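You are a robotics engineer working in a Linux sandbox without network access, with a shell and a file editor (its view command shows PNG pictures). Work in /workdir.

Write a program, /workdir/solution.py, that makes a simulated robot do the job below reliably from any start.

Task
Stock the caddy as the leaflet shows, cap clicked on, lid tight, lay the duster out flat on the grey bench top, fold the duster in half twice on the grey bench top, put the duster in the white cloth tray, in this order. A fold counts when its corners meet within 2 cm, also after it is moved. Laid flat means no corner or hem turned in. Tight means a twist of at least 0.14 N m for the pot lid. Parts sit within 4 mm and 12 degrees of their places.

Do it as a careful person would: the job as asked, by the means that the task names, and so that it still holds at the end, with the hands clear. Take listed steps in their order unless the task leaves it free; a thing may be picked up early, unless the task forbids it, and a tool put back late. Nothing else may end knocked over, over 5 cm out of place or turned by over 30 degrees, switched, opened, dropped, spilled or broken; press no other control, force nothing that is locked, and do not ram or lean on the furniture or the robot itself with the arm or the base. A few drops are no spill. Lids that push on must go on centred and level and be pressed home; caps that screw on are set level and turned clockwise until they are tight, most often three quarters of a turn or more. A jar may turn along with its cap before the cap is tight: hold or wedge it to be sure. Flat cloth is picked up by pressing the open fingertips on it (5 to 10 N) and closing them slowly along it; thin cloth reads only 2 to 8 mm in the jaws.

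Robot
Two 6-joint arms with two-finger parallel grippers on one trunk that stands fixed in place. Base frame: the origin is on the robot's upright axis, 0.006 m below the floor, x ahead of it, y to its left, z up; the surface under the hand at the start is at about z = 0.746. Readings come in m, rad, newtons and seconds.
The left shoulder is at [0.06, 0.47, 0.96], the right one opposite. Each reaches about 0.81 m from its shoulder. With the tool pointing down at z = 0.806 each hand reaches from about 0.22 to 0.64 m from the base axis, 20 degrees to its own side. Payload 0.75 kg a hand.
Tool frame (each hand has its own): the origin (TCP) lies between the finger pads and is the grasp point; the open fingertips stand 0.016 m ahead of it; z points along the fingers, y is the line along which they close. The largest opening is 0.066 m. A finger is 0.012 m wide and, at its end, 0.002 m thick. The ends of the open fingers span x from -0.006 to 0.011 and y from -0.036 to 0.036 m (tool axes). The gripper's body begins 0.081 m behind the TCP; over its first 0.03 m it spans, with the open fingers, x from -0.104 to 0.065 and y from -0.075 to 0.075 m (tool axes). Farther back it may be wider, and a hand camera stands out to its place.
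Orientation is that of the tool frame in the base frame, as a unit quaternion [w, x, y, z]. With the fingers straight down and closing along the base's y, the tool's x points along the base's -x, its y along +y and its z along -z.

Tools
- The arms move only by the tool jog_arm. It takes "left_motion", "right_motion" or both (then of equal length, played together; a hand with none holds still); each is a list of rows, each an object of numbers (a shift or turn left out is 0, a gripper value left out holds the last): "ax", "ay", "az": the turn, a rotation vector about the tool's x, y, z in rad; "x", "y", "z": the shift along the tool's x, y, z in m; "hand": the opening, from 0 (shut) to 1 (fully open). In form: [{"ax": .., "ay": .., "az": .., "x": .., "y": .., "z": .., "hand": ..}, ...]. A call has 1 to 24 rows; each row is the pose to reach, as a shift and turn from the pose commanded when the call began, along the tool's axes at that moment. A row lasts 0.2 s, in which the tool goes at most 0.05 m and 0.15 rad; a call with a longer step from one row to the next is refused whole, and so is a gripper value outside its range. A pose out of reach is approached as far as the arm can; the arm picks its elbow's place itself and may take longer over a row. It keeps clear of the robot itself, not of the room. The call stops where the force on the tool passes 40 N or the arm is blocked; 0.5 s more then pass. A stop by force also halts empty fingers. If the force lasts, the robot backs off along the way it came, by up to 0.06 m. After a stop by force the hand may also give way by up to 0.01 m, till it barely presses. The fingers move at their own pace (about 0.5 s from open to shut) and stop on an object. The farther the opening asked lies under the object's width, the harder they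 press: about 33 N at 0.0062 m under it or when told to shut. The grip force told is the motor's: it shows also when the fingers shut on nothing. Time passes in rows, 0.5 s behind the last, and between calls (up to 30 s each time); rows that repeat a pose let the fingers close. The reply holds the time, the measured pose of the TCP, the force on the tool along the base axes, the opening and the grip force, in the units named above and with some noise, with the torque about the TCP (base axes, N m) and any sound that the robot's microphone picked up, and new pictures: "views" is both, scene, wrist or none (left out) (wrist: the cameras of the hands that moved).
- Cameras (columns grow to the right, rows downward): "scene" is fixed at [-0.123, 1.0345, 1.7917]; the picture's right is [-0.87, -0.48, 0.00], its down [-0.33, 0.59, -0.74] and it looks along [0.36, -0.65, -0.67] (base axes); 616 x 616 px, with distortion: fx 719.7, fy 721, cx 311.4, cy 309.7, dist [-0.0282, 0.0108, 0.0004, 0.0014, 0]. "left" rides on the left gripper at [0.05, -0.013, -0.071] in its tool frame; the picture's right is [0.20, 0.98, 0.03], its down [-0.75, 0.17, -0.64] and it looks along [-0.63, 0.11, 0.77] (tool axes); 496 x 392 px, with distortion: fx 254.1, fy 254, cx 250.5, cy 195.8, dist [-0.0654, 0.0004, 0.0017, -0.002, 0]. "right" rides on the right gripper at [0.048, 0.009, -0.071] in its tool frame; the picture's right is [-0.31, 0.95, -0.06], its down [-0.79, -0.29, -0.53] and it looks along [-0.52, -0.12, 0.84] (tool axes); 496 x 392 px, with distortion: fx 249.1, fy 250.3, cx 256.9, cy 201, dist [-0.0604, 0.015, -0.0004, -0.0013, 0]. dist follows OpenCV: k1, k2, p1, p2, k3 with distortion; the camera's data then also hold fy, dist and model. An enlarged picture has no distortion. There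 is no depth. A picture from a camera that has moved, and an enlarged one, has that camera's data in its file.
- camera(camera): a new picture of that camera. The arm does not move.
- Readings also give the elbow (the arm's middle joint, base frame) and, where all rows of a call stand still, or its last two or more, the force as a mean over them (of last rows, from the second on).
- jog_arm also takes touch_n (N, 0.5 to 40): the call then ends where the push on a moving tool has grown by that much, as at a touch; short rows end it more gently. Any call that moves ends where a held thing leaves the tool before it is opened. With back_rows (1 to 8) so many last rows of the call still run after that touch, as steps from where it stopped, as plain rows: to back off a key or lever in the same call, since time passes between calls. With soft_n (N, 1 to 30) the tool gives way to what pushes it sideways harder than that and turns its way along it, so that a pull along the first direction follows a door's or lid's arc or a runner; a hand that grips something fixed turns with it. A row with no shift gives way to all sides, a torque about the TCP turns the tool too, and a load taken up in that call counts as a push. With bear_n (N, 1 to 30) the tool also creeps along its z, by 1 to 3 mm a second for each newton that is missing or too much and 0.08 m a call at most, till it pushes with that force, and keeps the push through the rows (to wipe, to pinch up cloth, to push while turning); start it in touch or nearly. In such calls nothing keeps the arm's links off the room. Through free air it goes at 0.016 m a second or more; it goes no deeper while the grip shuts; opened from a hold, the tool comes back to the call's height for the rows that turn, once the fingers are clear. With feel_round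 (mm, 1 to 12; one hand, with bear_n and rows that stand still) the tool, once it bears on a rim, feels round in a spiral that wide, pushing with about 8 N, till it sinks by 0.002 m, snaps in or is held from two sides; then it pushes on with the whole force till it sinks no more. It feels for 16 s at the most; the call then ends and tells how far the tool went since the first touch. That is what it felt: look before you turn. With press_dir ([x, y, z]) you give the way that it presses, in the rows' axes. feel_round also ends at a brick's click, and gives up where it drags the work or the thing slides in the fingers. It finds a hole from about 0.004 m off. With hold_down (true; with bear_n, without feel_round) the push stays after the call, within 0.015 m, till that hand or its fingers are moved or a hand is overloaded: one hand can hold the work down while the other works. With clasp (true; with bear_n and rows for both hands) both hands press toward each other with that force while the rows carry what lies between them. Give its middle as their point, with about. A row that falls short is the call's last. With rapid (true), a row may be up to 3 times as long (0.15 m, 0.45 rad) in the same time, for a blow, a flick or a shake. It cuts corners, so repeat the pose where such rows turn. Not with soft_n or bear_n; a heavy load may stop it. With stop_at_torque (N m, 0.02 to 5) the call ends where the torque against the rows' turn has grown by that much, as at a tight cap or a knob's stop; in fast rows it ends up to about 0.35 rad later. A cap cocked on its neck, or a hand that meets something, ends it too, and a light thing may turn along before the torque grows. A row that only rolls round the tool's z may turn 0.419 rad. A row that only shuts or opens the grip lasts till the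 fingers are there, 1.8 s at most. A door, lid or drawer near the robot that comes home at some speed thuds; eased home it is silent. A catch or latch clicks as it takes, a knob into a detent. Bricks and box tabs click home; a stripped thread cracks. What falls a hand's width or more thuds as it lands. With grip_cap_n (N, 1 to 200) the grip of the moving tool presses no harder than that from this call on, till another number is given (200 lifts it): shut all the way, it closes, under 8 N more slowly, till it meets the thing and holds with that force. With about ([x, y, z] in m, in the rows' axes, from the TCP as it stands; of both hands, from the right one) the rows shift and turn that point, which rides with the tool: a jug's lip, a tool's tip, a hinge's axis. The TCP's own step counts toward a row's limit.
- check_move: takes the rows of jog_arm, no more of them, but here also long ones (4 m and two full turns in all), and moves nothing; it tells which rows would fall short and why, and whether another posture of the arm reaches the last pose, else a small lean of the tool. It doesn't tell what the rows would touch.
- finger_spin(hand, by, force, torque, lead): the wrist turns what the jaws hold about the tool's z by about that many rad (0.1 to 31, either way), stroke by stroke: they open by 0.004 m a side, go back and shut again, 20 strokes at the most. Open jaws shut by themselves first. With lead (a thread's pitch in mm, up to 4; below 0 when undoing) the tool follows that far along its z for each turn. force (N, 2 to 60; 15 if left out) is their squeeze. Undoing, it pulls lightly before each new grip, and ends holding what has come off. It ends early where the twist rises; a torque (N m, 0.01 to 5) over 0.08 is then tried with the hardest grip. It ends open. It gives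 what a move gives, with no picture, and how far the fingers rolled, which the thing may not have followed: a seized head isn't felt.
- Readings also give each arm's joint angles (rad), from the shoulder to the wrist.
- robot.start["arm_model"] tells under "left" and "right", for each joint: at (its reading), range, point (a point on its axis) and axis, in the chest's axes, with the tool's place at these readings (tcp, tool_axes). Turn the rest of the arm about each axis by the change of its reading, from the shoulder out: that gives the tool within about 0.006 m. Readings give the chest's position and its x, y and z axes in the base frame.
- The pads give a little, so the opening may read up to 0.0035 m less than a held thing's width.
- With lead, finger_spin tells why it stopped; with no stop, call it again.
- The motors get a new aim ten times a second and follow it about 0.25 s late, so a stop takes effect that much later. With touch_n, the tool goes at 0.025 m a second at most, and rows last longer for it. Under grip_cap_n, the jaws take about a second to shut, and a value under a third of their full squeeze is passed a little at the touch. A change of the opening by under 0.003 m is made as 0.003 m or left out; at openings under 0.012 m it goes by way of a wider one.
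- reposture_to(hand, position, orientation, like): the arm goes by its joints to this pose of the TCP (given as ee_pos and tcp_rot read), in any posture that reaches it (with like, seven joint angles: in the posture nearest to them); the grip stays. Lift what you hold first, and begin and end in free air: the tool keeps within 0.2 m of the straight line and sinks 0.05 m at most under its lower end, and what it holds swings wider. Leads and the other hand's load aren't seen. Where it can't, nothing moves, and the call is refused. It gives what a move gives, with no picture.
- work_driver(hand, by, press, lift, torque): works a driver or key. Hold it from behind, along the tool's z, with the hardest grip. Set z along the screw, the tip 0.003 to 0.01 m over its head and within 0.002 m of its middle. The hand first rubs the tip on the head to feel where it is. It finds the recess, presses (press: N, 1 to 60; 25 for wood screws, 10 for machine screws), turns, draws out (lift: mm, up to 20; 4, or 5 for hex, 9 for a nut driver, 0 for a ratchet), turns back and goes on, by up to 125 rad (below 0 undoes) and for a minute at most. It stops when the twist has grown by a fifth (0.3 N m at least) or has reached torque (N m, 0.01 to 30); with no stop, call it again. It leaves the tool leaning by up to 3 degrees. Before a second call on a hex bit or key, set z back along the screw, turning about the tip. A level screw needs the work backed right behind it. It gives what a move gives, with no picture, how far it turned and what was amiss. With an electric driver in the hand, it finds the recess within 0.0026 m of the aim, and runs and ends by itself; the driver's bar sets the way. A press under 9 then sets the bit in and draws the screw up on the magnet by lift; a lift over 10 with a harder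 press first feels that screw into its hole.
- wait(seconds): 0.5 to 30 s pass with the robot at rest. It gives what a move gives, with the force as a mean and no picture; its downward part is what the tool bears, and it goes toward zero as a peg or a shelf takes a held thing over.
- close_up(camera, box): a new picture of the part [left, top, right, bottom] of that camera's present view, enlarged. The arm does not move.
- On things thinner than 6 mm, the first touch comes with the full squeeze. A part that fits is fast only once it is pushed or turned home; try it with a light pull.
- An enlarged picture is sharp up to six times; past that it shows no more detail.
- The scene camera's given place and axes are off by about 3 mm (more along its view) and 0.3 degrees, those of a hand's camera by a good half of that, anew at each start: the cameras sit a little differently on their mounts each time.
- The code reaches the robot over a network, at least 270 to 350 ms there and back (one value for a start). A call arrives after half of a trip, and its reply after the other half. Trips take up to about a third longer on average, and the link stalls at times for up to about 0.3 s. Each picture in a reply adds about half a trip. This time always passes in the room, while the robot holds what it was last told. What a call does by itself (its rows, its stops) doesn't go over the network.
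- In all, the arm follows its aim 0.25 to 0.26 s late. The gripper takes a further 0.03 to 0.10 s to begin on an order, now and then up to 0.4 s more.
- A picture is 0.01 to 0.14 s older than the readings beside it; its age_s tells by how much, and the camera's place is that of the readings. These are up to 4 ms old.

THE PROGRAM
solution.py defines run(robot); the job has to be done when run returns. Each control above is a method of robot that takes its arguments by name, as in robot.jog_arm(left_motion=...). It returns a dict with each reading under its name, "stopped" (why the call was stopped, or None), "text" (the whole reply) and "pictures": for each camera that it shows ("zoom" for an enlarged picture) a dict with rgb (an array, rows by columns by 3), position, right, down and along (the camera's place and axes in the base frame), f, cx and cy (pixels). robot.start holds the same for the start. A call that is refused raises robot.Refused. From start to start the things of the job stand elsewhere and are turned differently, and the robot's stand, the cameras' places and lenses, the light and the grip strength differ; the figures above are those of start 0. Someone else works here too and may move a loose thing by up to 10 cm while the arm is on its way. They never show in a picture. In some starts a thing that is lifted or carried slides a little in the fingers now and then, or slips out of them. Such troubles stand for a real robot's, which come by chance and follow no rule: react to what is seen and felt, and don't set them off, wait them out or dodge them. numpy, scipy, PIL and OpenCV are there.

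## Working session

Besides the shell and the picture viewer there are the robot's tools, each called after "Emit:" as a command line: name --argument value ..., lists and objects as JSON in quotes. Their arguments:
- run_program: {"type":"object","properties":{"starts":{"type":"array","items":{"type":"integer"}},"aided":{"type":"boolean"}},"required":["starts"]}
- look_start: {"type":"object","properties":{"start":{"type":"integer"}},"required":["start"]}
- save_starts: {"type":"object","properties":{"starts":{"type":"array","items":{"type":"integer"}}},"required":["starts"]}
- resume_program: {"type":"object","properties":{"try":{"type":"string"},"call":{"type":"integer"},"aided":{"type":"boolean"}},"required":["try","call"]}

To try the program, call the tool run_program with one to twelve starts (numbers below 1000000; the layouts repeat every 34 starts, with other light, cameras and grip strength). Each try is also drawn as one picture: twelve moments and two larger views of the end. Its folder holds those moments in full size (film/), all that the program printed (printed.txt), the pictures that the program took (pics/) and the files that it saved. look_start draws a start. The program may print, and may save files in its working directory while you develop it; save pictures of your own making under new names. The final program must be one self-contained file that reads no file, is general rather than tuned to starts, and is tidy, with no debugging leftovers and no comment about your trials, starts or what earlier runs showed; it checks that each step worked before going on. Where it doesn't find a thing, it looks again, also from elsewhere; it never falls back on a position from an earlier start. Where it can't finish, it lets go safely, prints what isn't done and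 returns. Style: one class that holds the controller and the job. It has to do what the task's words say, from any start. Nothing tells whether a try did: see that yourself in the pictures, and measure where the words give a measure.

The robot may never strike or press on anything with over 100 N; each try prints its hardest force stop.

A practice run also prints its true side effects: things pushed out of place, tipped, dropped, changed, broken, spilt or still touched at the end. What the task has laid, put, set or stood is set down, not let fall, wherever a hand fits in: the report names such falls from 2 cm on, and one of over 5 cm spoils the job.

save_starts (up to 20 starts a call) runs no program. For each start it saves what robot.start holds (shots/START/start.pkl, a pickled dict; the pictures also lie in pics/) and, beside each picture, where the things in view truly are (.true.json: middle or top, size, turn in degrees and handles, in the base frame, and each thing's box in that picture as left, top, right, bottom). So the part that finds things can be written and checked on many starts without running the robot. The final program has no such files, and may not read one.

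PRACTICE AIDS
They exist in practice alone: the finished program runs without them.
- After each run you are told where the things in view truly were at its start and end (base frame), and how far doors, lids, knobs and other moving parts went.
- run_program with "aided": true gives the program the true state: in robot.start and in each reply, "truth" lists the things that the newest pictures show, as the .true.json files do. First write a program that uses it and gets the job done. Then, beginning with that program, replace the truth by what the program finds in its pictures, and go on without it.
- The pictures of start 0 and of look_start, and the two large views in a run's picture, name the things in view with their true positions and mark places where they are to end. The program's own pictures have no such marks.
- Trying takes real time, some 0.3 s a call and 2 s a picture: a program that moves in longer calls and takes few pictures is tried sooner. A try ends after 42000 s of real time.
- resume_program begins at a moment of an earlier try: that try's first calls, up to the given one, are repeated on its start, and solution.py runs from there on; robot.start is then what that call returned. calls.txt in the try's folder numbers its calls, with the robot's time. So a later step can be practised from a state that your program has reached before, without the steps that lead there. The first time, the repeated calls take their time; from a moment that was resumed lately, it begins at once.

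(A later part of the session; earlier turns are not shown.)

View /workdir/tmp/o.png

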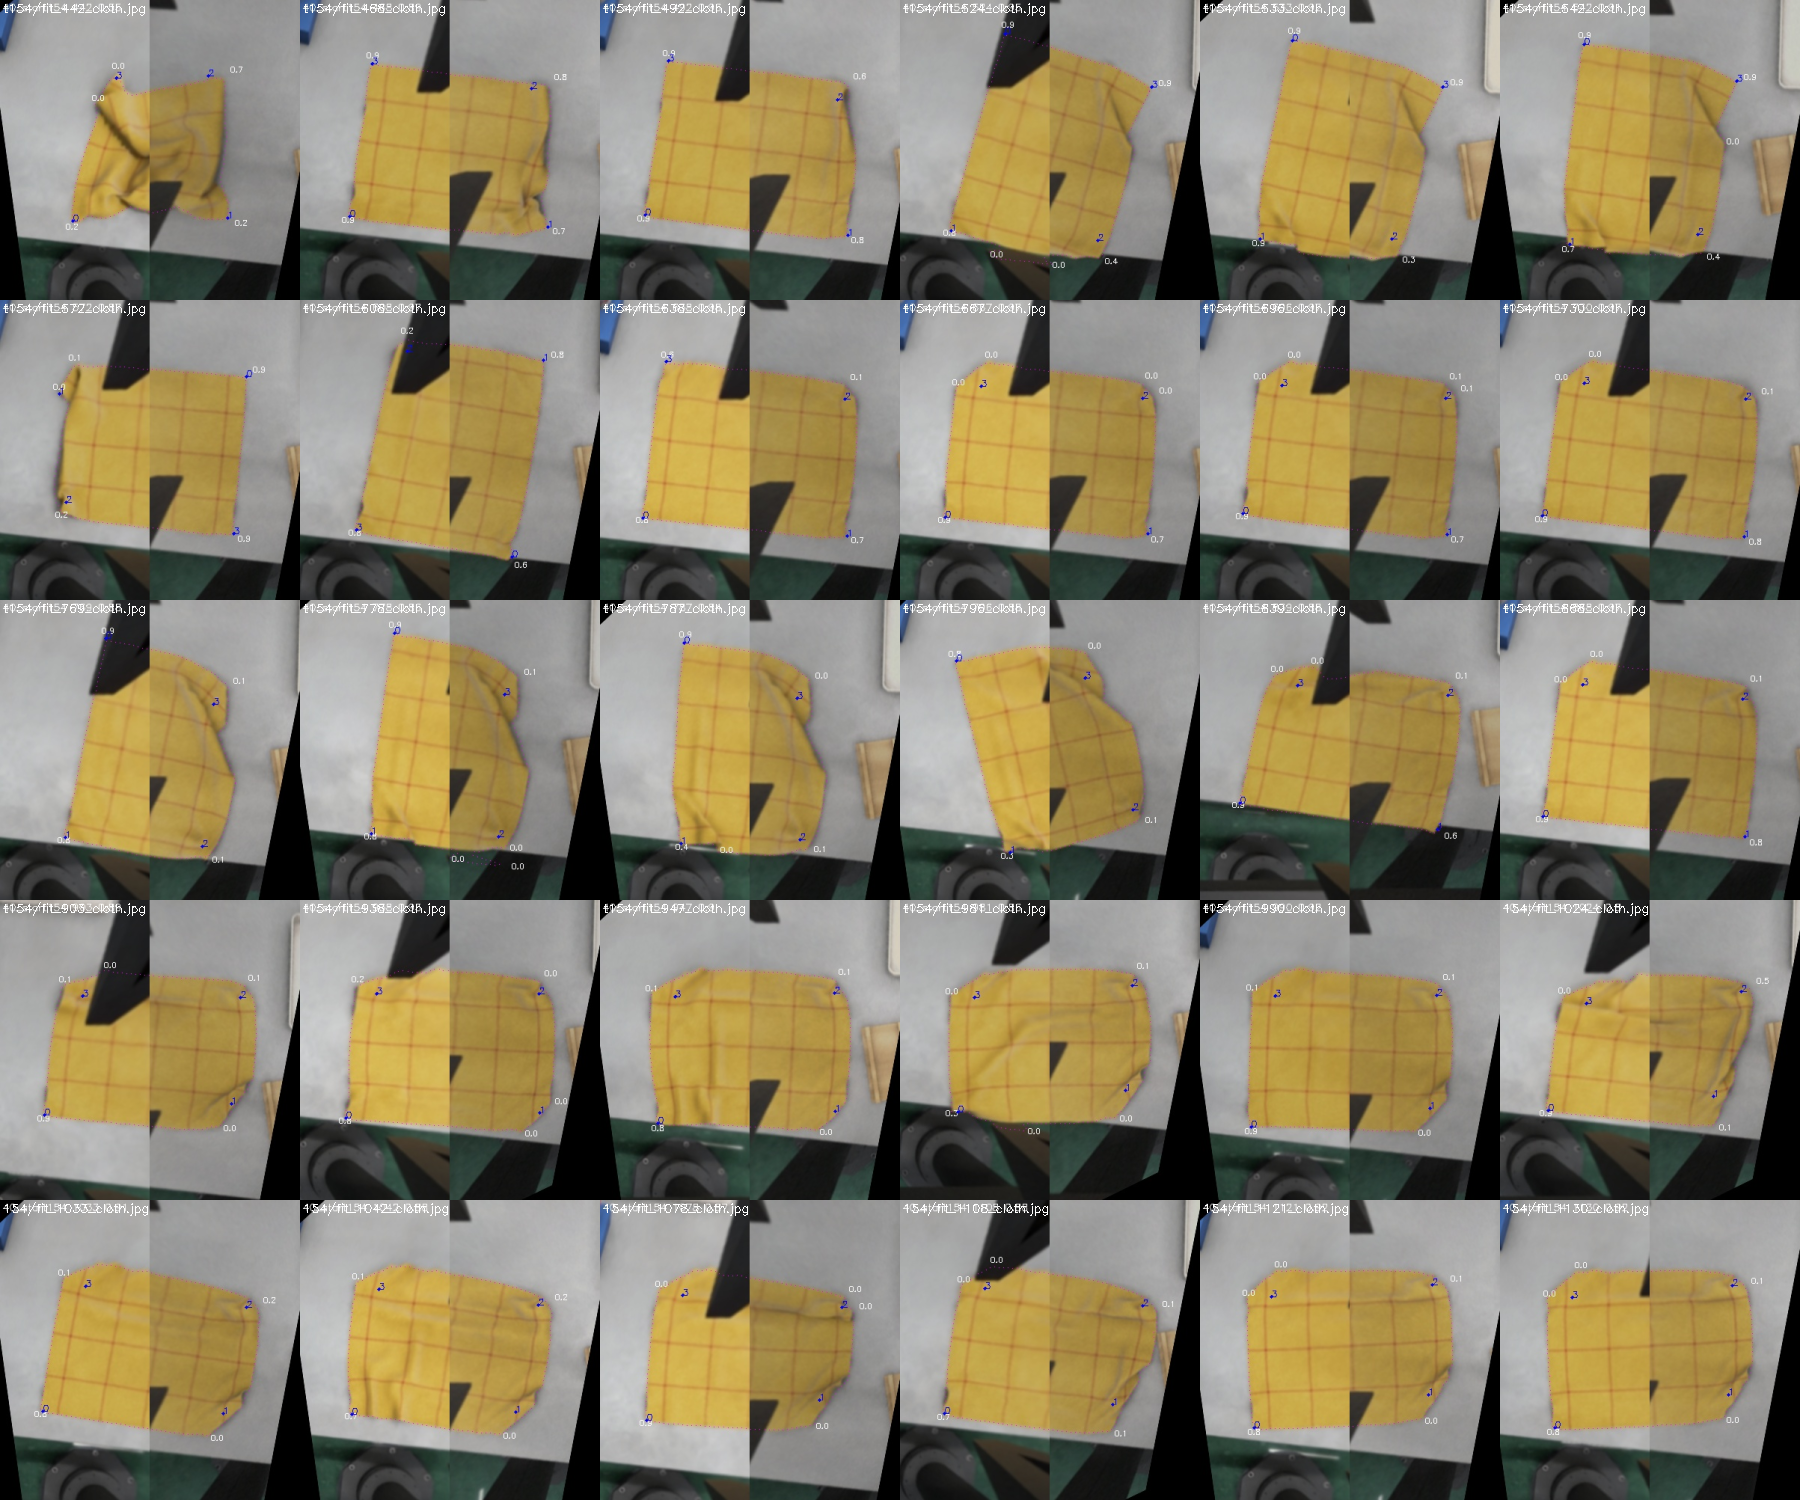

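```bash
cd /workdir && export PYTHONPATH=$PYTHONPATH:. && cat tmp/gap2.py; grep -h "^FOLDS" src_bak*/10_head.py src/10_head.py; ls -d src_bak*; python tmp/gap2.py '133_*' | cut -c1-250; python tmp/gap2.py '129_*' | cut -c1-250; ls runs/140_start151 | grep -v "fit_\|state_"
```

```text
import sys,glob,re,numpy as np,itertools
from dev.util import *
A=[];B=[]
for g in sys.argv[1:]:
  for r in sorted(glob.glob('runs/'+g)):
    if not glob.glob(r+'/state_*away.pkl') or not glob.glob(r+'/state_*folded.pkl'): continue
    out=[];order=None
    for nm in ('folded','away'):
        j=state(r[5:],nm);o=np.array(j.own())/1000+j.level*UP;F=j.place['duster']
        if nm=='away': F=j.place['tray']@pose(about_z(np.pi*(j.place['tray'][:3,0]@F[:3,0]<0)),0)
        p=carry(inverse(F),o)*1000*[-1,1,1];p[:,1]*=np.sign(p[:,1].mean())
        if order is None:
            k=state(r[5:],'away');b=np.argmin(p[:,2]+np.array(k.own())[:,2]);order={0:[0,3,2,1],3:[3,0,1,2],1:[1,2,3,0],2:[2,1,0,3]}[b]
        p=p[order];p=p[1:]-p[0];q=np.vstack([p,[0,0,0]]);(A if nm=='folded' else B).append(p)
        out.append(f"{' '.join('%3d,%3d,%2d'%tuple(x) for x in p)}  2D {length((q[:,None]-q)[...,:2]).max():3.0f} 3D {length(q[:,None]-q).max():3.0f}")
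    print(f'{r[5:]:13}',' | '.join(out))
for X in (A,B): print(np.mean(X,0).round(1).tolist(),np.std(X,0).round(1).tolist())
D=np.array(B)-A;print(D.mean(0).round(1).tolist(),D.std(0).round(1).tolist())
pickle.dump((A,B),open('tmp/gap2.pkl','wb'))
FOLDS = [(0.05, 0.05, np.array([-0.001, -0.008, 0.0])), (-0.15, 0.075, np.array([0.006, 0.0, 0.0]))]
FOLDS = [(0.05, 0.05, np.array([-0.001, -0.008, 0.0])), (-0.15, 0.075, np.array([0.006, 0.0, 0.0]))]
FOLDS = [(0.05, 0.05, np.array([-0.005, -0.002, 0.0])), (-0.15, 0.075, np.array([0.003, 0.0, 0.0]))]
FOLDS = [(0.05, 0.05, np.array([-0.0035, -0.002, 0.0])), (-0.15, 0.075, np.array([0.006, 0.002, 0.0]))]
FOLDS = [(0.05, 0.05, np.array([-0.0035, -0.002, 0.0])), (-0.15, 0.075, np.array([0.006, 0.002, 0.0]))]
FOLDS = [(0.05, 0.05, np.array([-0.0035, -0.002, 0.0])), (-0.15, 0.075, np.array([0.006, 0.002, 0.0]))]
FOLDS = [(0.05, 0.05, np.array([-0.0035, -0.002, 0.0])), (-0.15, 0.075, np.array([0.006, 0.002, 0.0]))]
FOLDS = [(0.05, 0.05, np.array([-0.0035, -0.002, 0.0])), (-0.15, 0.075, np.array([0.006, 0.002, 0.0]))]
src_bak_059
src_bak_075
src_bak_082
src_bak_084
src_bak_087
src_bak_092
src_bak_093
src_bak_095
src_bak_095b
src_bak_103
src_bak_108
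src_bak_117
src_bak_124
src_bak_128
src_bak_129
src_bak_132
src_bak_134
src_bak_141
133_start136    1, -5, 0   0,  0, 4   3,  2, 7  2D   9 3D  11 |   3, -5, 1   2,  1, 5  -6,  0, 8  2D  11 3D  13
133_start139    0,  0, 0   7, -2, 6   5, -7,18  2D   9 3D  21 |   1,  0, 1   5, -1, 7  -6, -6,18  2D  13 3D  20
133_start140    5, -7, 5  -9,  7, 5  -2, -1,10  2D  21 3D  21 |   4, -7, 3  -7,  9, 4  -8,  2, 7  2D  20 3D  20
133_start141    1, -1, 0  -2,  1, 4   4, -3,11  2D   8 3D  13 |   2, -2, 1   0,  2, 3  -9,  4, 8  2D  13 3D  15
133_start142    0, -1, 2   1, -6, 8   5,-11,11  2D  13 3D  18 |   1, -1, 2   5, -9, 8  -6, -5,14  2D  12 3D  16
133_start143   -2, -5, 2   0,  5, 2   6,  0, 4  2D  11 3D  11 |   0, -4, 2   3,  6, 3   3,  3, 5  2D  11 3D  11
133_start147   -2,  3, 0   2,  0, 6   0,  1, 6  2D   6 3D   9 |  -1,  3, 0  -7,  3, 6   1,  4, 7  2D   9 3D  10
133_start167   -2, -1, 2   0,  4, 4   3,  1, 4  2D   7 3D   8 |  -1, -1, 2   1,  0, 8  -7,  3, 8  2D   9 3D  11
133_start189   -8,  3, 0   0, -1, 4  -1,  1,13  2D   9 3D  15 |  -6,  5, 0  -2, -1, 4  -4,  0,17  2D   9 3D  18
[[-0.9, -1.8, 1.7], [-0.1, 0.8, 5.2], [2.7, -2.0, 10.1]] [[3.6, 3.8, 1.7], [4.1, 4.2, 1.6], [3.2, 4.7, 4.2]]
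[[0.2, -1.6, 1.3], [0.4, 1.0, 5.3], [-4.7, 0.5, 10.2]] [[3.2, 3.8, 0.9], [4.7, 5.0, 1.9], [4.2, 3.9, 4.5]]
[[1.1, 0.2, -0.3], [0.4, 0.2, 0.1], [-7.4, 2.5, 0.1]] [[1.1, 0.9, 0.9], [3.9, 2.1, 1.2], [5.0, 3.2, 2.5]]
129_start126   -5, 14, 3   1, 15,15  -1, 16,12  2D  16 3D  22 |  -4,  6,-1 -11, 11, 9   1,  6, 1  2D  16 3D  19
129_start127   -1,  1, 2   0,  0, 2   0,  1, 8  2D   3 3D   8 |   0,  0, 2   3,  0, 3 -10,  6, 7  2D  16 3D  16
129_start129   -5,  1, 2   4, -6, 6   0,  0, 7  2D  13 3D  14 |  -3,  1, 1   6, -5, 7  -7,  3, 5  2D  17 3D  17
129_start130    2, -1, 0  -4,  3,11   1,  0,10  2D   8 3D  13 |   2, -1, 1   0,  2,11  -5,  6,13  2D  11 3D  17
129_start131    4, -3, 0   0,  6, 4   6,  5, 6  2D  11 3D  12 |   3, -2, 1   1,  8, 6  -5, 10,11  2D  16 3D  19
129_start132   -1, -4, 1   4,  4, 0  10, -2,12  2D  13 3D  17 |  -1, -4, 1   6,  1, 2  -3,  3,12  2D  10 3D  14
129_start134    0, -4, 1 -11,  7,14  -8, -6,19  2D  16 3D  22 |   0, -4, 1  -2, 10, 7 -13,  5,25  2D  17 3D  30
129_start135    4,  1, 0   0,  0, 4   2,  0,10  2D   5 3D  11 |   4,  0, 1   5, -3, 2  -5,  0,13  2D  11 3D  15
129_start155    0,  1, 0  -2,  1, 2   1,  1,11  2D   4 3D  12 |   1,  0, 1   3,  0, 3  -9,  6, 4  2D  14 3D  14
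[[-0.2, 0.5, 1.4], [-0.6, 3.8, 6.9], [1.4, 1.6, 11.2]] [[3.5, 5.5, 0.8], [4.5, 5.9, 4.9], [5.2, 6.0, 3.4]]
[[0.4, -0.6, 0.9], [1.5, 3.0, 5.6], [-6.6, 5.3, 10.1]] [[3.0, 3.2, 0.7], [5.5, 5.7, 3.1], [4.2, 2.9, 6.7]]
[[0.6, -1.1, -0.6], [2.1, -0.8, -1.3], [-8.0, 3.7, -1.1]] [[0.8, 2.5, 1.3], [5.7, 2.4, 2.9], [4.9, 5.8, 5.2]]
calls.txt
film
film.png
log.pkl
notes.txt
pics
printed.txt
solution.py
```

```bash
cd /workdir && export PYTHONPATH=$PYTHONPATH:. && python tmp/gap2.py '129_*' '133_*' '140_*' '126_*' > /dev/null; python - <<'E'
import pickle,numpy as np
from scipy.optimize import minimize
A,B=map(np.array,pickle.load(open('tmp/gap2.pkl','rb')));print(len(A))
def gaps(X,v):
    d,e,s,t=v  # fold1 lateral, fold1 along, fold2 along, fold2 lateral
    X=X+np.array([[d,e,0],[s-d,t+e,0],[s,t,0]]);q=np.concatenate([X,np.zeros((len(X),1,3))],1)
    return np.linalg.norm(q[:,:,None]-q[:,None],axis=-1).max((1,2))
def loss(v): g=np.maximum(gaps(A,v)-1,gaps(B,v));return (1/(1+np.exp(-(g-20)/2.))).mean()
print(loss([0]*4),np.sort(np.maximum(gaps(A,[0]*4),gaps(B,[0]*4))).round())
r=minimize(loss,[0]*4,method='Nelder-Mead',options=dict(initial_simplex=np.vstack([np.zeros(4),2*np.eye(4)])));print(r.x.round(1),r.fun,np.sort(np.maximum(gaps(A,r.x),gaps(B,r.x))).round())
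for v in ([0,0,2,0],[0,0,2,-2],[2,0,3,-2],[1,0,3,-2]): print(v,loss(v))
E
python - <<'E'
from dev.util import *
import glob
for r in sorted(glob.glob('runs/140_*')):
    if not glob.glob(r+'/state_*folded.pkl'): continue
    j=state(r[5:],'folded');o=np.array(j.own())/1000+j.level*UP;F=j.place['duster']
    print(r,(carry(inverse(F),o).mean(0)*1000).round(),round(bearing(F[:,0]),2),j.place['tray'][:2,3])
E
```

```text
31
0.22832800750573753 [10. 10. 11. 11. 13. 13. 14. 14. 14. 14. 15. 15. 16. 16. 16. 17. 17. 17.
 17. 17. 18. 18. 18. 19. 19. 21. 21. 22. 22. 25. 30.]
[ 0.1  1.2  1.5 -1.2] 0.21387276140012756 [10. 11. 11. 11. 12. 13. 13. 14. 14. 15. 15. 15. 15. 15. 15. 16. 16. 16.
 17. 17. 18. 19. 19. 19. 20. 20. 20. 22. 22. 24. 28.]
[0, 0, 2, 0] 0.2210486416646609
[0, 0, 2, -2] 0.2159534719408087
[2, 0, 3, -2] 0.2215488683058745
[1, 0, 3, -2] 0.21764678236800447
runs/140_start148 [-82. -63.   8.] 3.04 [ 0.55 -0.36]
runs/140_start149 [-84. -65.   6.] 3.11 [ 0.53 -0.27]
runs/140_start150 [-80. -61.   9.] 3.11 [ 0.57 -0.33]
runs/140_start151 [-80. -74.   6.] 3.09 [ 0.63 -0.42]
runs/140_start152 [-83. -67.   5.] 3.08 [ 0.65 -0.29]
runs/140_start153 [-81. -63.  10.] 3.11 [ 0.61 -0.39]
runs/140_start156 [-83. -68.   5.] 3.07 [ 0.53 -0.34]
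runs/140_start157 [-83. -68.   3.] 3.1 [ 0.59 -0.39]
runs/140_start158 [-85. -72.   4.] 3.05 [ 0.65 -0.28]
runs/140_start180 [-79. -70.   4.] 3.11 [ 0.62 -0.35]
```

```bash
cd /workdir && export PYTHONPATH=$PYTHONPATH:. && python - <<'E'
from dev.ed import *
sub('10_head.py','np.array([-0.0035, -0.002, 0.0])), (-0.15, 0.075, np.array([0.006, 0.002, 0.0]))]','np.array([-0.003, -0.002, 0.0])), (-0.15, 0.075, np.array([0.008, 0.0008, 0.0]))]',1)
E
grep -l "smoothed" src_bak*/70_cloth.py runs/*/solution.py | head -30 | tr '\n' ' '; echo; for f in src_bak*/70_cloth.py; do echo $f $(grep -o "def [a-z_]*" $f | cut -c5- | while read n; do grep -q "def $n(" src/70_cloth.py || echo -n "$n "; done); done; ls tmp/*.py | tr '\n' ' '
```

```text
src_bak_093/70_cloth.py runs/093_start10/solution.py runs/093_start12/solution.py runs/093_start13/solution.py runs/093_start14/solution.py runs/093_start2/solution.py runs/093_start26/solution.py runs/093_start28/solution.py runs/093_start30/solution.py runs/093_start32/solution.py runs/093_start33/solution.py runs/093_start5/solution.py runs/093_start6/solution.py runs/094_start35/solution.py runs/094_start37/solution.py runs/094_start38/solution.py runs/094_start41/solution.py runs/094_start42/solution.py runs/094_start45/solution.py runs/094_start49/solution.py runs/094_start50/solution.py runs/094_start51/solution.py runs/094_start52/solution.py runs/094_start53/solution.py runs/094_start54/solution.py runs/095_start35/solution.py runs/095_start37/solution.py runs/095_start38/solution.py runs/095_start41/solution.py runs/095_start42/solution.py 
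src_bak_059/70_cloth.py room cloth_share stance hang_and_lay held spread_duster lay_down trailed fold_lengthwise fold_across
src_bak_075/70_cloth.py room cloth_share stance either_stance spread_duster
src_bak_082/70_cloth.py room cloth_share stance either_stance spread_duster size_of fold_over holds
src_bak_084/70_cloth.py room cloth_share stance fold_lengthwise side_holds arch_stance opened fold_across
src_bak_087/70_cloth.py room cloth_share stance fold_lengthwise side_holds arch_stance opened fold_across
src_bak_092/70_cloth.py room cloth_share stance fold_lengthwise side_holds arch_stance opened fold_across
src_bak_093/70_cloth.py room hand_gap smooth trail flatten fold_lengthwise side_holds arch_stance opened fold_across
src_bak_095/70_cloth.py room astray fold_lengthwise side_holds arch_stance opened fold_across
src_bak_095b/70_cloth.py room astray fold_lengthwise side_holds arch_stance opened fold_across
src_bak_103/70_cloth.py room astray straighten_strip fold_lengthwise side_holds arch_stance opened fold_across
src_bak_108/70_cloth.py room astray
src_bak_117/70_cloth.py astray
src_bak_124/70_cloth.py astray
src_bak_128/70_cloth.py astray
src_bak_129/70_cloth.py
src_bak_132/70_cloth.py
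src_bak_134/70_cloth.py
src_bak_141/70_cloth.py
tmp/a.py tmp/a1.py tmp/b.py tmp/b1.py tmp/b2.py tmp/b3.py tmp/b4.py tmp/b5.py tmp/bn.py tmp/bn2.py tmp/bn3.py tmp/c.py tmp/c0.py tmp/cad.py tmp/chain.py tmp/chain2.py tmp/chain3.py tmp/cl.py tmp/col.py tmp/cz.py tmp/d.py tmp/drift.py tmp/e.py tmp/e1.py tmp/e2.py tmp/e3.py tmp/e4.py tmp/e5.py tmp/e6.py tmp/e7.py tmp/f.py tmp/f1.py tmp/f2.py tmp/f3.py tmp/g1.py tmp/gap.py tmp/gap2.py tmp/h1.py tmp/hb.py tmp/hb2.py tmp/hb3.py tmp/hb4.py tmp/hb5.py tmp/hb6.py tmp/jj.py tmp/k.py tmp/k1.py tmp/k2.py tmp/k3.py tmp/k4.py tmp/k5.py tmp/k6.py tmp/kin.py tmp/lag.py tmp/lay.py tmp/lay2.py tmp/lay3.py tmp/lay4.py tmp/lg.py tmp/mont.py tmp/p1.py tmp/p2.py tmp/p3.py tmp/p4.py tmp/p5.py tmp/plot.py tmp/pnp.py tmp/pnp2.py tmp/prof.py tmp/r1.py tmp/r11.py tmp/r2.py tmp/r3.py tmp/r4.py tmp/r5.py tmp/r6.py tmp/r7.py tmp/r9.py tmp/rim.py tmp/s0.py tmp/sb.py tmp/seq.py tmp/show.py tmp/t.py tmp/t1.py tmp/t10.py tmp/t11.py tmp/t2.py tmp/t20.py tmp/t21.py tmp/t22.py tmp/t23.py tmp/t24.py tmp/t3.py tmp/t30.py tmp/t31.py tmp/t32.py tmp/t33.py tmp/t4.py tmp/t40.py tmp/t41.py tmp/t42.py tmp/t43.py tmp/t44.py tmp/t5.py tmp/t6.py tmp/t7.py tmp/t8.py tmp/t9.py tmp/tab.py tmp/tr.py tmp/tr0.py tmp/tr1.py tmp/tuck.py tmp/tw.py tmp/v1.py tmp/w1.py tmp/w2.py tmp/w3.py tmp/w4.py tmp/w5.py tmp/w6.py tmp/w7.py tmp/w8.py tmp/w9.py tmp/x1.py tmp/x2.py tmp/x3.py tmp/x4.py tmp/x5.py tmp/x5b.py tmp/x6.py tmp/x7.py tmp/x8.py tmp/x9.py tmp/y1.py tmp/y2.py tmp/y3.py tmp/y4.py tmp/y5.py tmp/y6.py tmp/y7.py tmp/y8.py tmp/y9.py tmp/z.py tmp/z1.py tmp/z2.py tmp/z3.py tmp/z4.py tmp/z5.py tmp/z6.py 
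```

```bash
cd /workdir && awk '/def smooth/,/def fold_lengthwise/' src_bak_093/70_cloth.py | head -90; cat tmp/tuck.py | head -30; cat tmp/z5.py; cat tmp/z3.py
```

```text
    def smooth(self, rim, goal):
        """Hold the duster down with one hand, and stroke it out toward a place with the other."""
        way = unit(goal - rim.mean(0))
        line = goal - np.outer(np.arange(0, 0.28, 0.004), way)
        line = line[ring_depth(rim, line) > 0.012]
        start, pin, options = line[10], line[-1], []
        for hand in HANDS:
            pair = self.pair_up({hand: self.stances(hand, start, ANY_WAY, [pose(np.eye(3), goal - start)]),
                                 OTHER[hand]: self.stances(OTHER[hand], pin, ANY_WAY, [np.eye(4)])})
            options += [(*pair, hand)] if pair else []
        if not options:
            raise RuntimeError("the duster is out of reach")
        _, stances, hand = max(options, key=lambda option: option[0])
        self.note('SMOOTH', hand, start[:2], goal[:2], pin[:2])  #D
        self.hover_over(self.raised(stances, 0.08), 0.012)
        self.touch_down(stances, 0.012)
        pin = {OTHER[hand]: stances.pop(OTHER[hand])}
        self.press([pin] * 3, 0.012, 7.0)
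        self.rub(stances, stances[hand], shifted(stances[hand], goal - start), 0.012, 2.5)
        self.sweep([self.raised(pin, 0.07)], touching=False)

    @staticmethod
    def corner_hold(hand, tips, outward, way, hanging, twist=0.0):
        """The orientation of a hand that has pinched a corner along its diagonal, as the duster lies (0) or hangs (1).

        The hem leads along a way.  A twist above zero tightens the hem, one below zero the duster's side.
        """
        aside = -SENSE[hand] * np.sign(way[0]) * np.cross(UP, way)
        diagonal = unit((1 - twist) * way + (1 + twist) * aside)
        return (turn((hanging * np.pi / 2 + max(twist, 0.0)) * np.cross(way, UP))
                @ turn(hanging * np.pi / 2 * np.cross(UP, diagonal)) @ swing(outward, diagonal) @ tips[:3, :3])

    def hems(self, rim, widths):
        """Pairs of corners that may end a hem of one of some widths, the likeliest first.

        A heap is best taken by its near side.  Of a duster that has been spread, a hem at
        the side is preferred, since hanging opens what is at the bottom.
        """
        options, spread = [], ramp(ring_area(rim) / DUSTER_SIZE[:2].prod(), 0.62, 0.8) if not self.hangs else 1.0
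        for first, second in itertools.permutations(rim_corners(rim), 2):
            apart, inward = length(second[0] - first[0]), unit(np.cross(UP, second[0] - first[0]))
            ahead, aside, _ = inward @ self.site[:3, :3]
            beyond = -((rim - first[0]) @ inward).min()
            bent = length(np.linspace(first[0], second[0], 20)[:, None] - rim).min(1).mean()
            as_hem = (first[3] + second[3] + 1.5 * np.exp(-((apart + 0.005 - widths) / 0.022) ** 2).max() - 60 * bent
                      + 0.3 * ahead + 0.8 * aside ** 2 * (len(widths) > 1) + self.random.normal(0, 0.15))
            score = spread * as_hem + (1 - spread) * (2 * ahead + 1.5 * ramp(apart, 0.22, 0.27) - 1) - 25 * beyond
            if widths.min() - 0.045 < apart < 0.37 and beyond < 0.06 and score > 0.9 - 0.2 * self.pulls:
                options.append((score, first, second))
                self.note('hem', score, first[0][:2], first[3], second[0][:2], second[3])  #D
        return [option[1:] for option in sorted(options, key=lambda option: -option[0])]

    def hem_grips(self, rim, first, second):
        """How to take a hem by its corners: stances, the ways to the tips and the side of the site for it; or None."""
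        inward, options, outward = unit(np.cross(UP, second[0] - first[0])), {}, {}
        side = 1 if inward @ self.site[:3, 0] < -0.5 else -1
        for hand, (tip, hem, flank, square) in zip(HANDS[::-side], [(first[0], first[2], first[1], first[3]), second]):
            if square < 0.4:
                hem, flank = unit(first[0] + second[0] - 2 * tip), inward
            spots = tip + 0.02 * hem + 0.016 * flank + np.outer(np.arange(0, 0.02, 0.002), hem + flank)
            outward[hand] = -unit(hem + flank)
            spot = spots[np.minimum(ring_depth(rim, spots), 0.012).argmax()] - 0.027 * outward[hand]
            goal = carry(self.site, [0.11 * side, -SENSE[hand] * (length(first[0] - second[0]) / 2 - 0.03), 0])
            options[hand] = self.stances(hand, spot, outward[hand], [pose(np.eye(3), 0.027 * outward[hand])] + [
                shifted(hinge(self.corner_hold(hand, np.eye(4), outward[hand], side * self.site[:3, 0], hanging), spot),
                        goal - spot + hanging * 0.2 * (UP - side * self.site[:3, 0])) for hanging in (1, 0)])
        pair = self.pair_up(options)
        self.note('grips', side, first[0][:2], second[0][:2], [len(s) for s in options.values()], bool(pair))  #D
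        return pair and (pair[1], outward, side)

    def reach_hem(self, rim, widths):
        """How to take the best hem; or None, after a pull that brings one into reach or into sight."""
        for corners in self.hems(rim, widths)[:3]:
            grips = self.hem_grips(rim, *corners)
            if grips:
                return grips
            near, far = sorted((corner[0] for corner in corners), key=lambda tip: tip[0])
            if far[0] - near[0] > 0.15 and self.pulls < 2:
                return self.draw_corner(rim, [(length(rim - near).argmin(), near + 0.075 * unit((rim.mean(0) - near) * EY))])
        return self.pull_out(rim)

    def span(self):
        return length(self.tips("left")[:3, 3] - self.tips("right")[:3, 3])

    def hem_poses(self, line, span, back, height, hanging, twist=0.0):
        """The poses of fingertips that hold a hem so far back from a frame's y axis, where it is to lie, and so high."""
        poses, (stances, outward, side) = {}, self.hem
        for hand in HANDS:
            spot = carry(line, [-side * (HEM_INSET + back), -SENSE[hand] * span / 2, height])
            for part in np.linspace(hanging, 0, 8):
import glob,re,numpy as np,collections
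C=collections.defaultdict(list)
def short(o):
    o=np.array(o,float)[:,:2];d=lambda a,b:np.linalg.norm(o[a%4]-o[b%4]);nom=[357,272,357,272]
    s=[nom[i]-d(i,i+1) for i in range(4)];dg=[449-d(i,i+2) for i in range(4)]
    return [min(s[i],s[i-1],dg[i]/1.6) for i in range(4)]
for d in sorted(glob.glob('runs/1[0-2][0-9]_start*')):
    try:T=open(d+'/notes.txt').read().split('\n')
    except: continue
    prev=None;held=None;streak=[0]*4
    for l in T:
        m=re.search(r'(\[\[.*?\]\])',l)
        if '] cloth area' in l and m:
            o=eval(m[1]);s=short(o);op=float(re.search(r'\| \(([\d.]+)',l)[1])
            if prev and held and prev[1]>.9:
                for i in range(4):
                    if prev[0][i]>14: streak[i]+=1;C[held[i],'held' if held[i] else kind,min(streak[i],2)].append((s[i]<9,d[5:8]+':'+d[14:]+':'+l[1:l.index(' ')]))
                    else: streak[i]=0;C[held[i],'held' if held[i] else kind,0].append((s[i]<9,''))
            prev=(s,op);held=None
        if 'SNAP hanging' in l and m: held=[p[2]>260 for p in eval(m[1])]
        if '] LAY' in l: kind=l.split('LAY')[1]
for k in sorted(C): print(k,sum(a for a,_ in C[k]),len(C[k]),[('+' if a else '-')+b for a,b in C[k]] if k[0] and k[2] else '')
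STATE='/workdir/runs/129_start134/state_780_seen.pkl'
def experiment(j):
    V.update(next_variant())
    if V.get('first'):
        tow=Dev.tow_duster
        Dev.tow_duster=lambda s,rim,hand:(s.pat(rim),tow(s,rim,hand))
    j.put_away();j.snap('in',j.place['tray'][:3,3],(0.3,0.2,0.04))
    j.pat(j.see_in_tray())
    rim=j.see_in_tray()
    frame=j.frame_of(rim,j.place['duster'][:3,0]);hand='right'
    tips=j.stances(hand,carry(frame,0.045*EX),ANY_WAY,width=0.03)[0][1][0]
    j.rub(j.take_aim({hand:tips},rim),frame,frame,0.012,5.0);j.see_in_tray();j.snap('in',j.place['tray'][:3,3],(0.3,0.2,0.04))
MARKS=('133_start138/state_563','133_start147/state_537')
def experiment(j):
    for k in range(7):
        rim=j.see_duster();j.note('SQUARE',j.lies_square(rim,0))
        box=rim_box(rim);sides=np.roll(box,-1,0)-box
        way=sides[length(sides).argmax()]
        frame=j.frame_of(rim,way*np.sign(way[0]))
        if k%2==0:
            goal=j.site@pose(about_z(np.sign(frame[:3,0]@j.site[:3,1])*np.pi/2),0)
        else:
            frame=j.frame_of(rim,EY*(-1)**(k//2))
            goal=j.site@pose(about_z(0.15*(-1)**(k//2)),0.02*EX)
        j.note('TURN',frame[:2,3],bearing(frame[:,0]),goal[:2,3],bearing(goal[:,0]))
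        try: j.swivel(rim,frame,goal)
        except RuntimeError as e: j.note('ERR',e)
    j.see_duster()
```

```bash
cd /workdir && export PYTHONPATH=$PYTHONPATH:. && python tmp/seq.py '133_*' | sed 's/>[0-9]*:2[0-9]\/4[0-9][0-9]//g' | cut -c1-330; python tmp/seq.py '129_*' | sed 's/>[0-9]*:2[0-9]\/4[0-9][0-9]//g' | cut -c1-330; python build.py && wc -l solution.py && grep -c "#D" solution.py
```

```text
133_start136 >421:30/271 p>430:53/213 p>439:61/181 lS>463:97/39 rLf>488:100/1* >539:52/267 sw>549:52/267    
133_start138 >489:27/269 p>498:42/257 p>507:49/269 nL>534:83/98 lSf>563:100/-1* p>572:98/15 p>581:91/63 fSf>612:100/-0* rLf>648:99/18 fLf>678:99/12 lSf>714:99/17 nSf>743:98/49 lLf>779:96/49 nLf>809:93/93 nLf>839:93/116 fSf>870:93/67 nLf>900:97/59 nLf>930:96/83 p>939:96/77 fLf>970:97/56 nLf>1004:97/52 nLf>1033:95/49 fLf>1069:97/3
133_start139 >428:30/276 p>437:49/212 p>446:65/195 nS>473:83/75 fLf>497:85/106 nLf>523:99/28 nLf>553:99/25 nLf>583:98/25 fLf>613:98/32 nLf>643:100/24 nLf>673:99/11 >733:51/270 sw>743:51/270    
133_start140 >373:36/249 p>382:50/196 p>391:63/188 nS>418:84/66 fLf>444:91/62 nLf>471:97/13 fLf>501:99/9* >552:50/260 sw>562:50/261    
133_start141 >445:32/256 p>454:46/232 p>463:61/228 nS>484:70/129 lSf>507:84/73 rLf>540:99/8* >591:51/268 sw>601:51/268    
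133_start142 >485:24/310 p>494:43/198 p>503:53/158 p>512:65/177 nL>538:98/12 >589:51/268 sw>599:51/269    
133_start143 >407:31/239 p>416:71/125 p>425:79/118 lS>454:98/30 lLf>489:85/77 nSf>526:90/69 fLf>561:98/16 >627:51/269 sw>637:50/270    
133_start144 
133_start146 
133_start147 >437:30/281 p>446:58/185 p>455:66/186 nL>481:87/81 nLf>505:97/25 fLf>537:99/9* rSf>572:99/41 rLf>607:98/32 fLf>638:98/17 >697:51/270 sw>708:50/270    
133_start167 >452:30/284 p>461:53/183 p>470:60/184 nS>501:86/57 nLf>530:98/8* >583:50/267 sw>593:51/267 sw>603:51/268     
133_start189 >510:29/268 p>519:42/261 p>528:58/195 nL>555:94/25 fLf>579:98/9* >630:51/267 sw>640:51/267    
129_start126 >407:28/275 p>416:47/191 p>425:61/175 nL>453:91/92 fLf>477:99/9* >528:51/264 sw>538:51/266    
129_start127 >399:29/255 p>408:49/231 p>417:60/230 nS>445:84/112 nLf>469:90/93 lS>498:99/3* lLf>523:99/8* >578:51/267 sw>588:50/267    
129_start128 
129_start129 >390:27/258 p>399:45/231 p>408:52/224 p>417:64/238 nL>448:87/88 p>457:83/118 lSf>482:95/70 lL>512:99/6* >596:51/265 sw>606:50/265    
129_start130 >395:28/278 p>404:38/230 p>413:55/243 nL>440:86/125 p>449:89/101 fLf>474:95/31 nL>502:100/4* >553:51/268 sw>563:51/269    
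129_start131 >406:27/276 p>415:55/216 p>424:61/216 nL>461:98/7* fLf>490:98/5* >567:51/266 sw>577:51/266    
129_start132 >404:32/275 p>413:51/201 p>422:59/126 nS>449:74/141 nLf>473:91/57 fL>497:99/8* >583:51/268 sw>593:51/269    
129_start133 
129_start134 >502:30/287 p>514:41/222 p>523:52/224 nS>554:84/88 nLf>578:93/55 fL>608:98/39 nLf>637:100/13 nL>660:99/11 >721:51/265 sw>731:51/267    
129_start135 >444:32/304 p>453:46/225 p>462:58/222 nL>489:85/97 nLf>514:97/26 fL>545:98/7* >596:50/266 sw>606:49/267    
129_start137 >397:29/275 p>406:47/217 p>415:52/191 p>424:60/200 nL>455:85/93 fSf>479:75/116 nS>503:77/137 p>512:85/107 p>521:85/105 nLf>545:87/112 fS>576:78/130 nLf>599:86/113 nL>628:86/122 nLf>652:88/124 rS>680:80/150 nSf>708:98/66 lL>732:95/68 rSf>761:88/73 lL>791:97/64 rSf>819:98/67 lL>848:97/66 rSf>876:98/65 lL>911:95/67 rSf
129_start155 >433:29/269 p>442:51/254 p>451:65/178 nL>478:95/25 fLf>508:98/4* >582:51/263 sw>592:51/263    
UNKNOWN in_tool
unused: {'work'} set()
3081 solution.py
0
```

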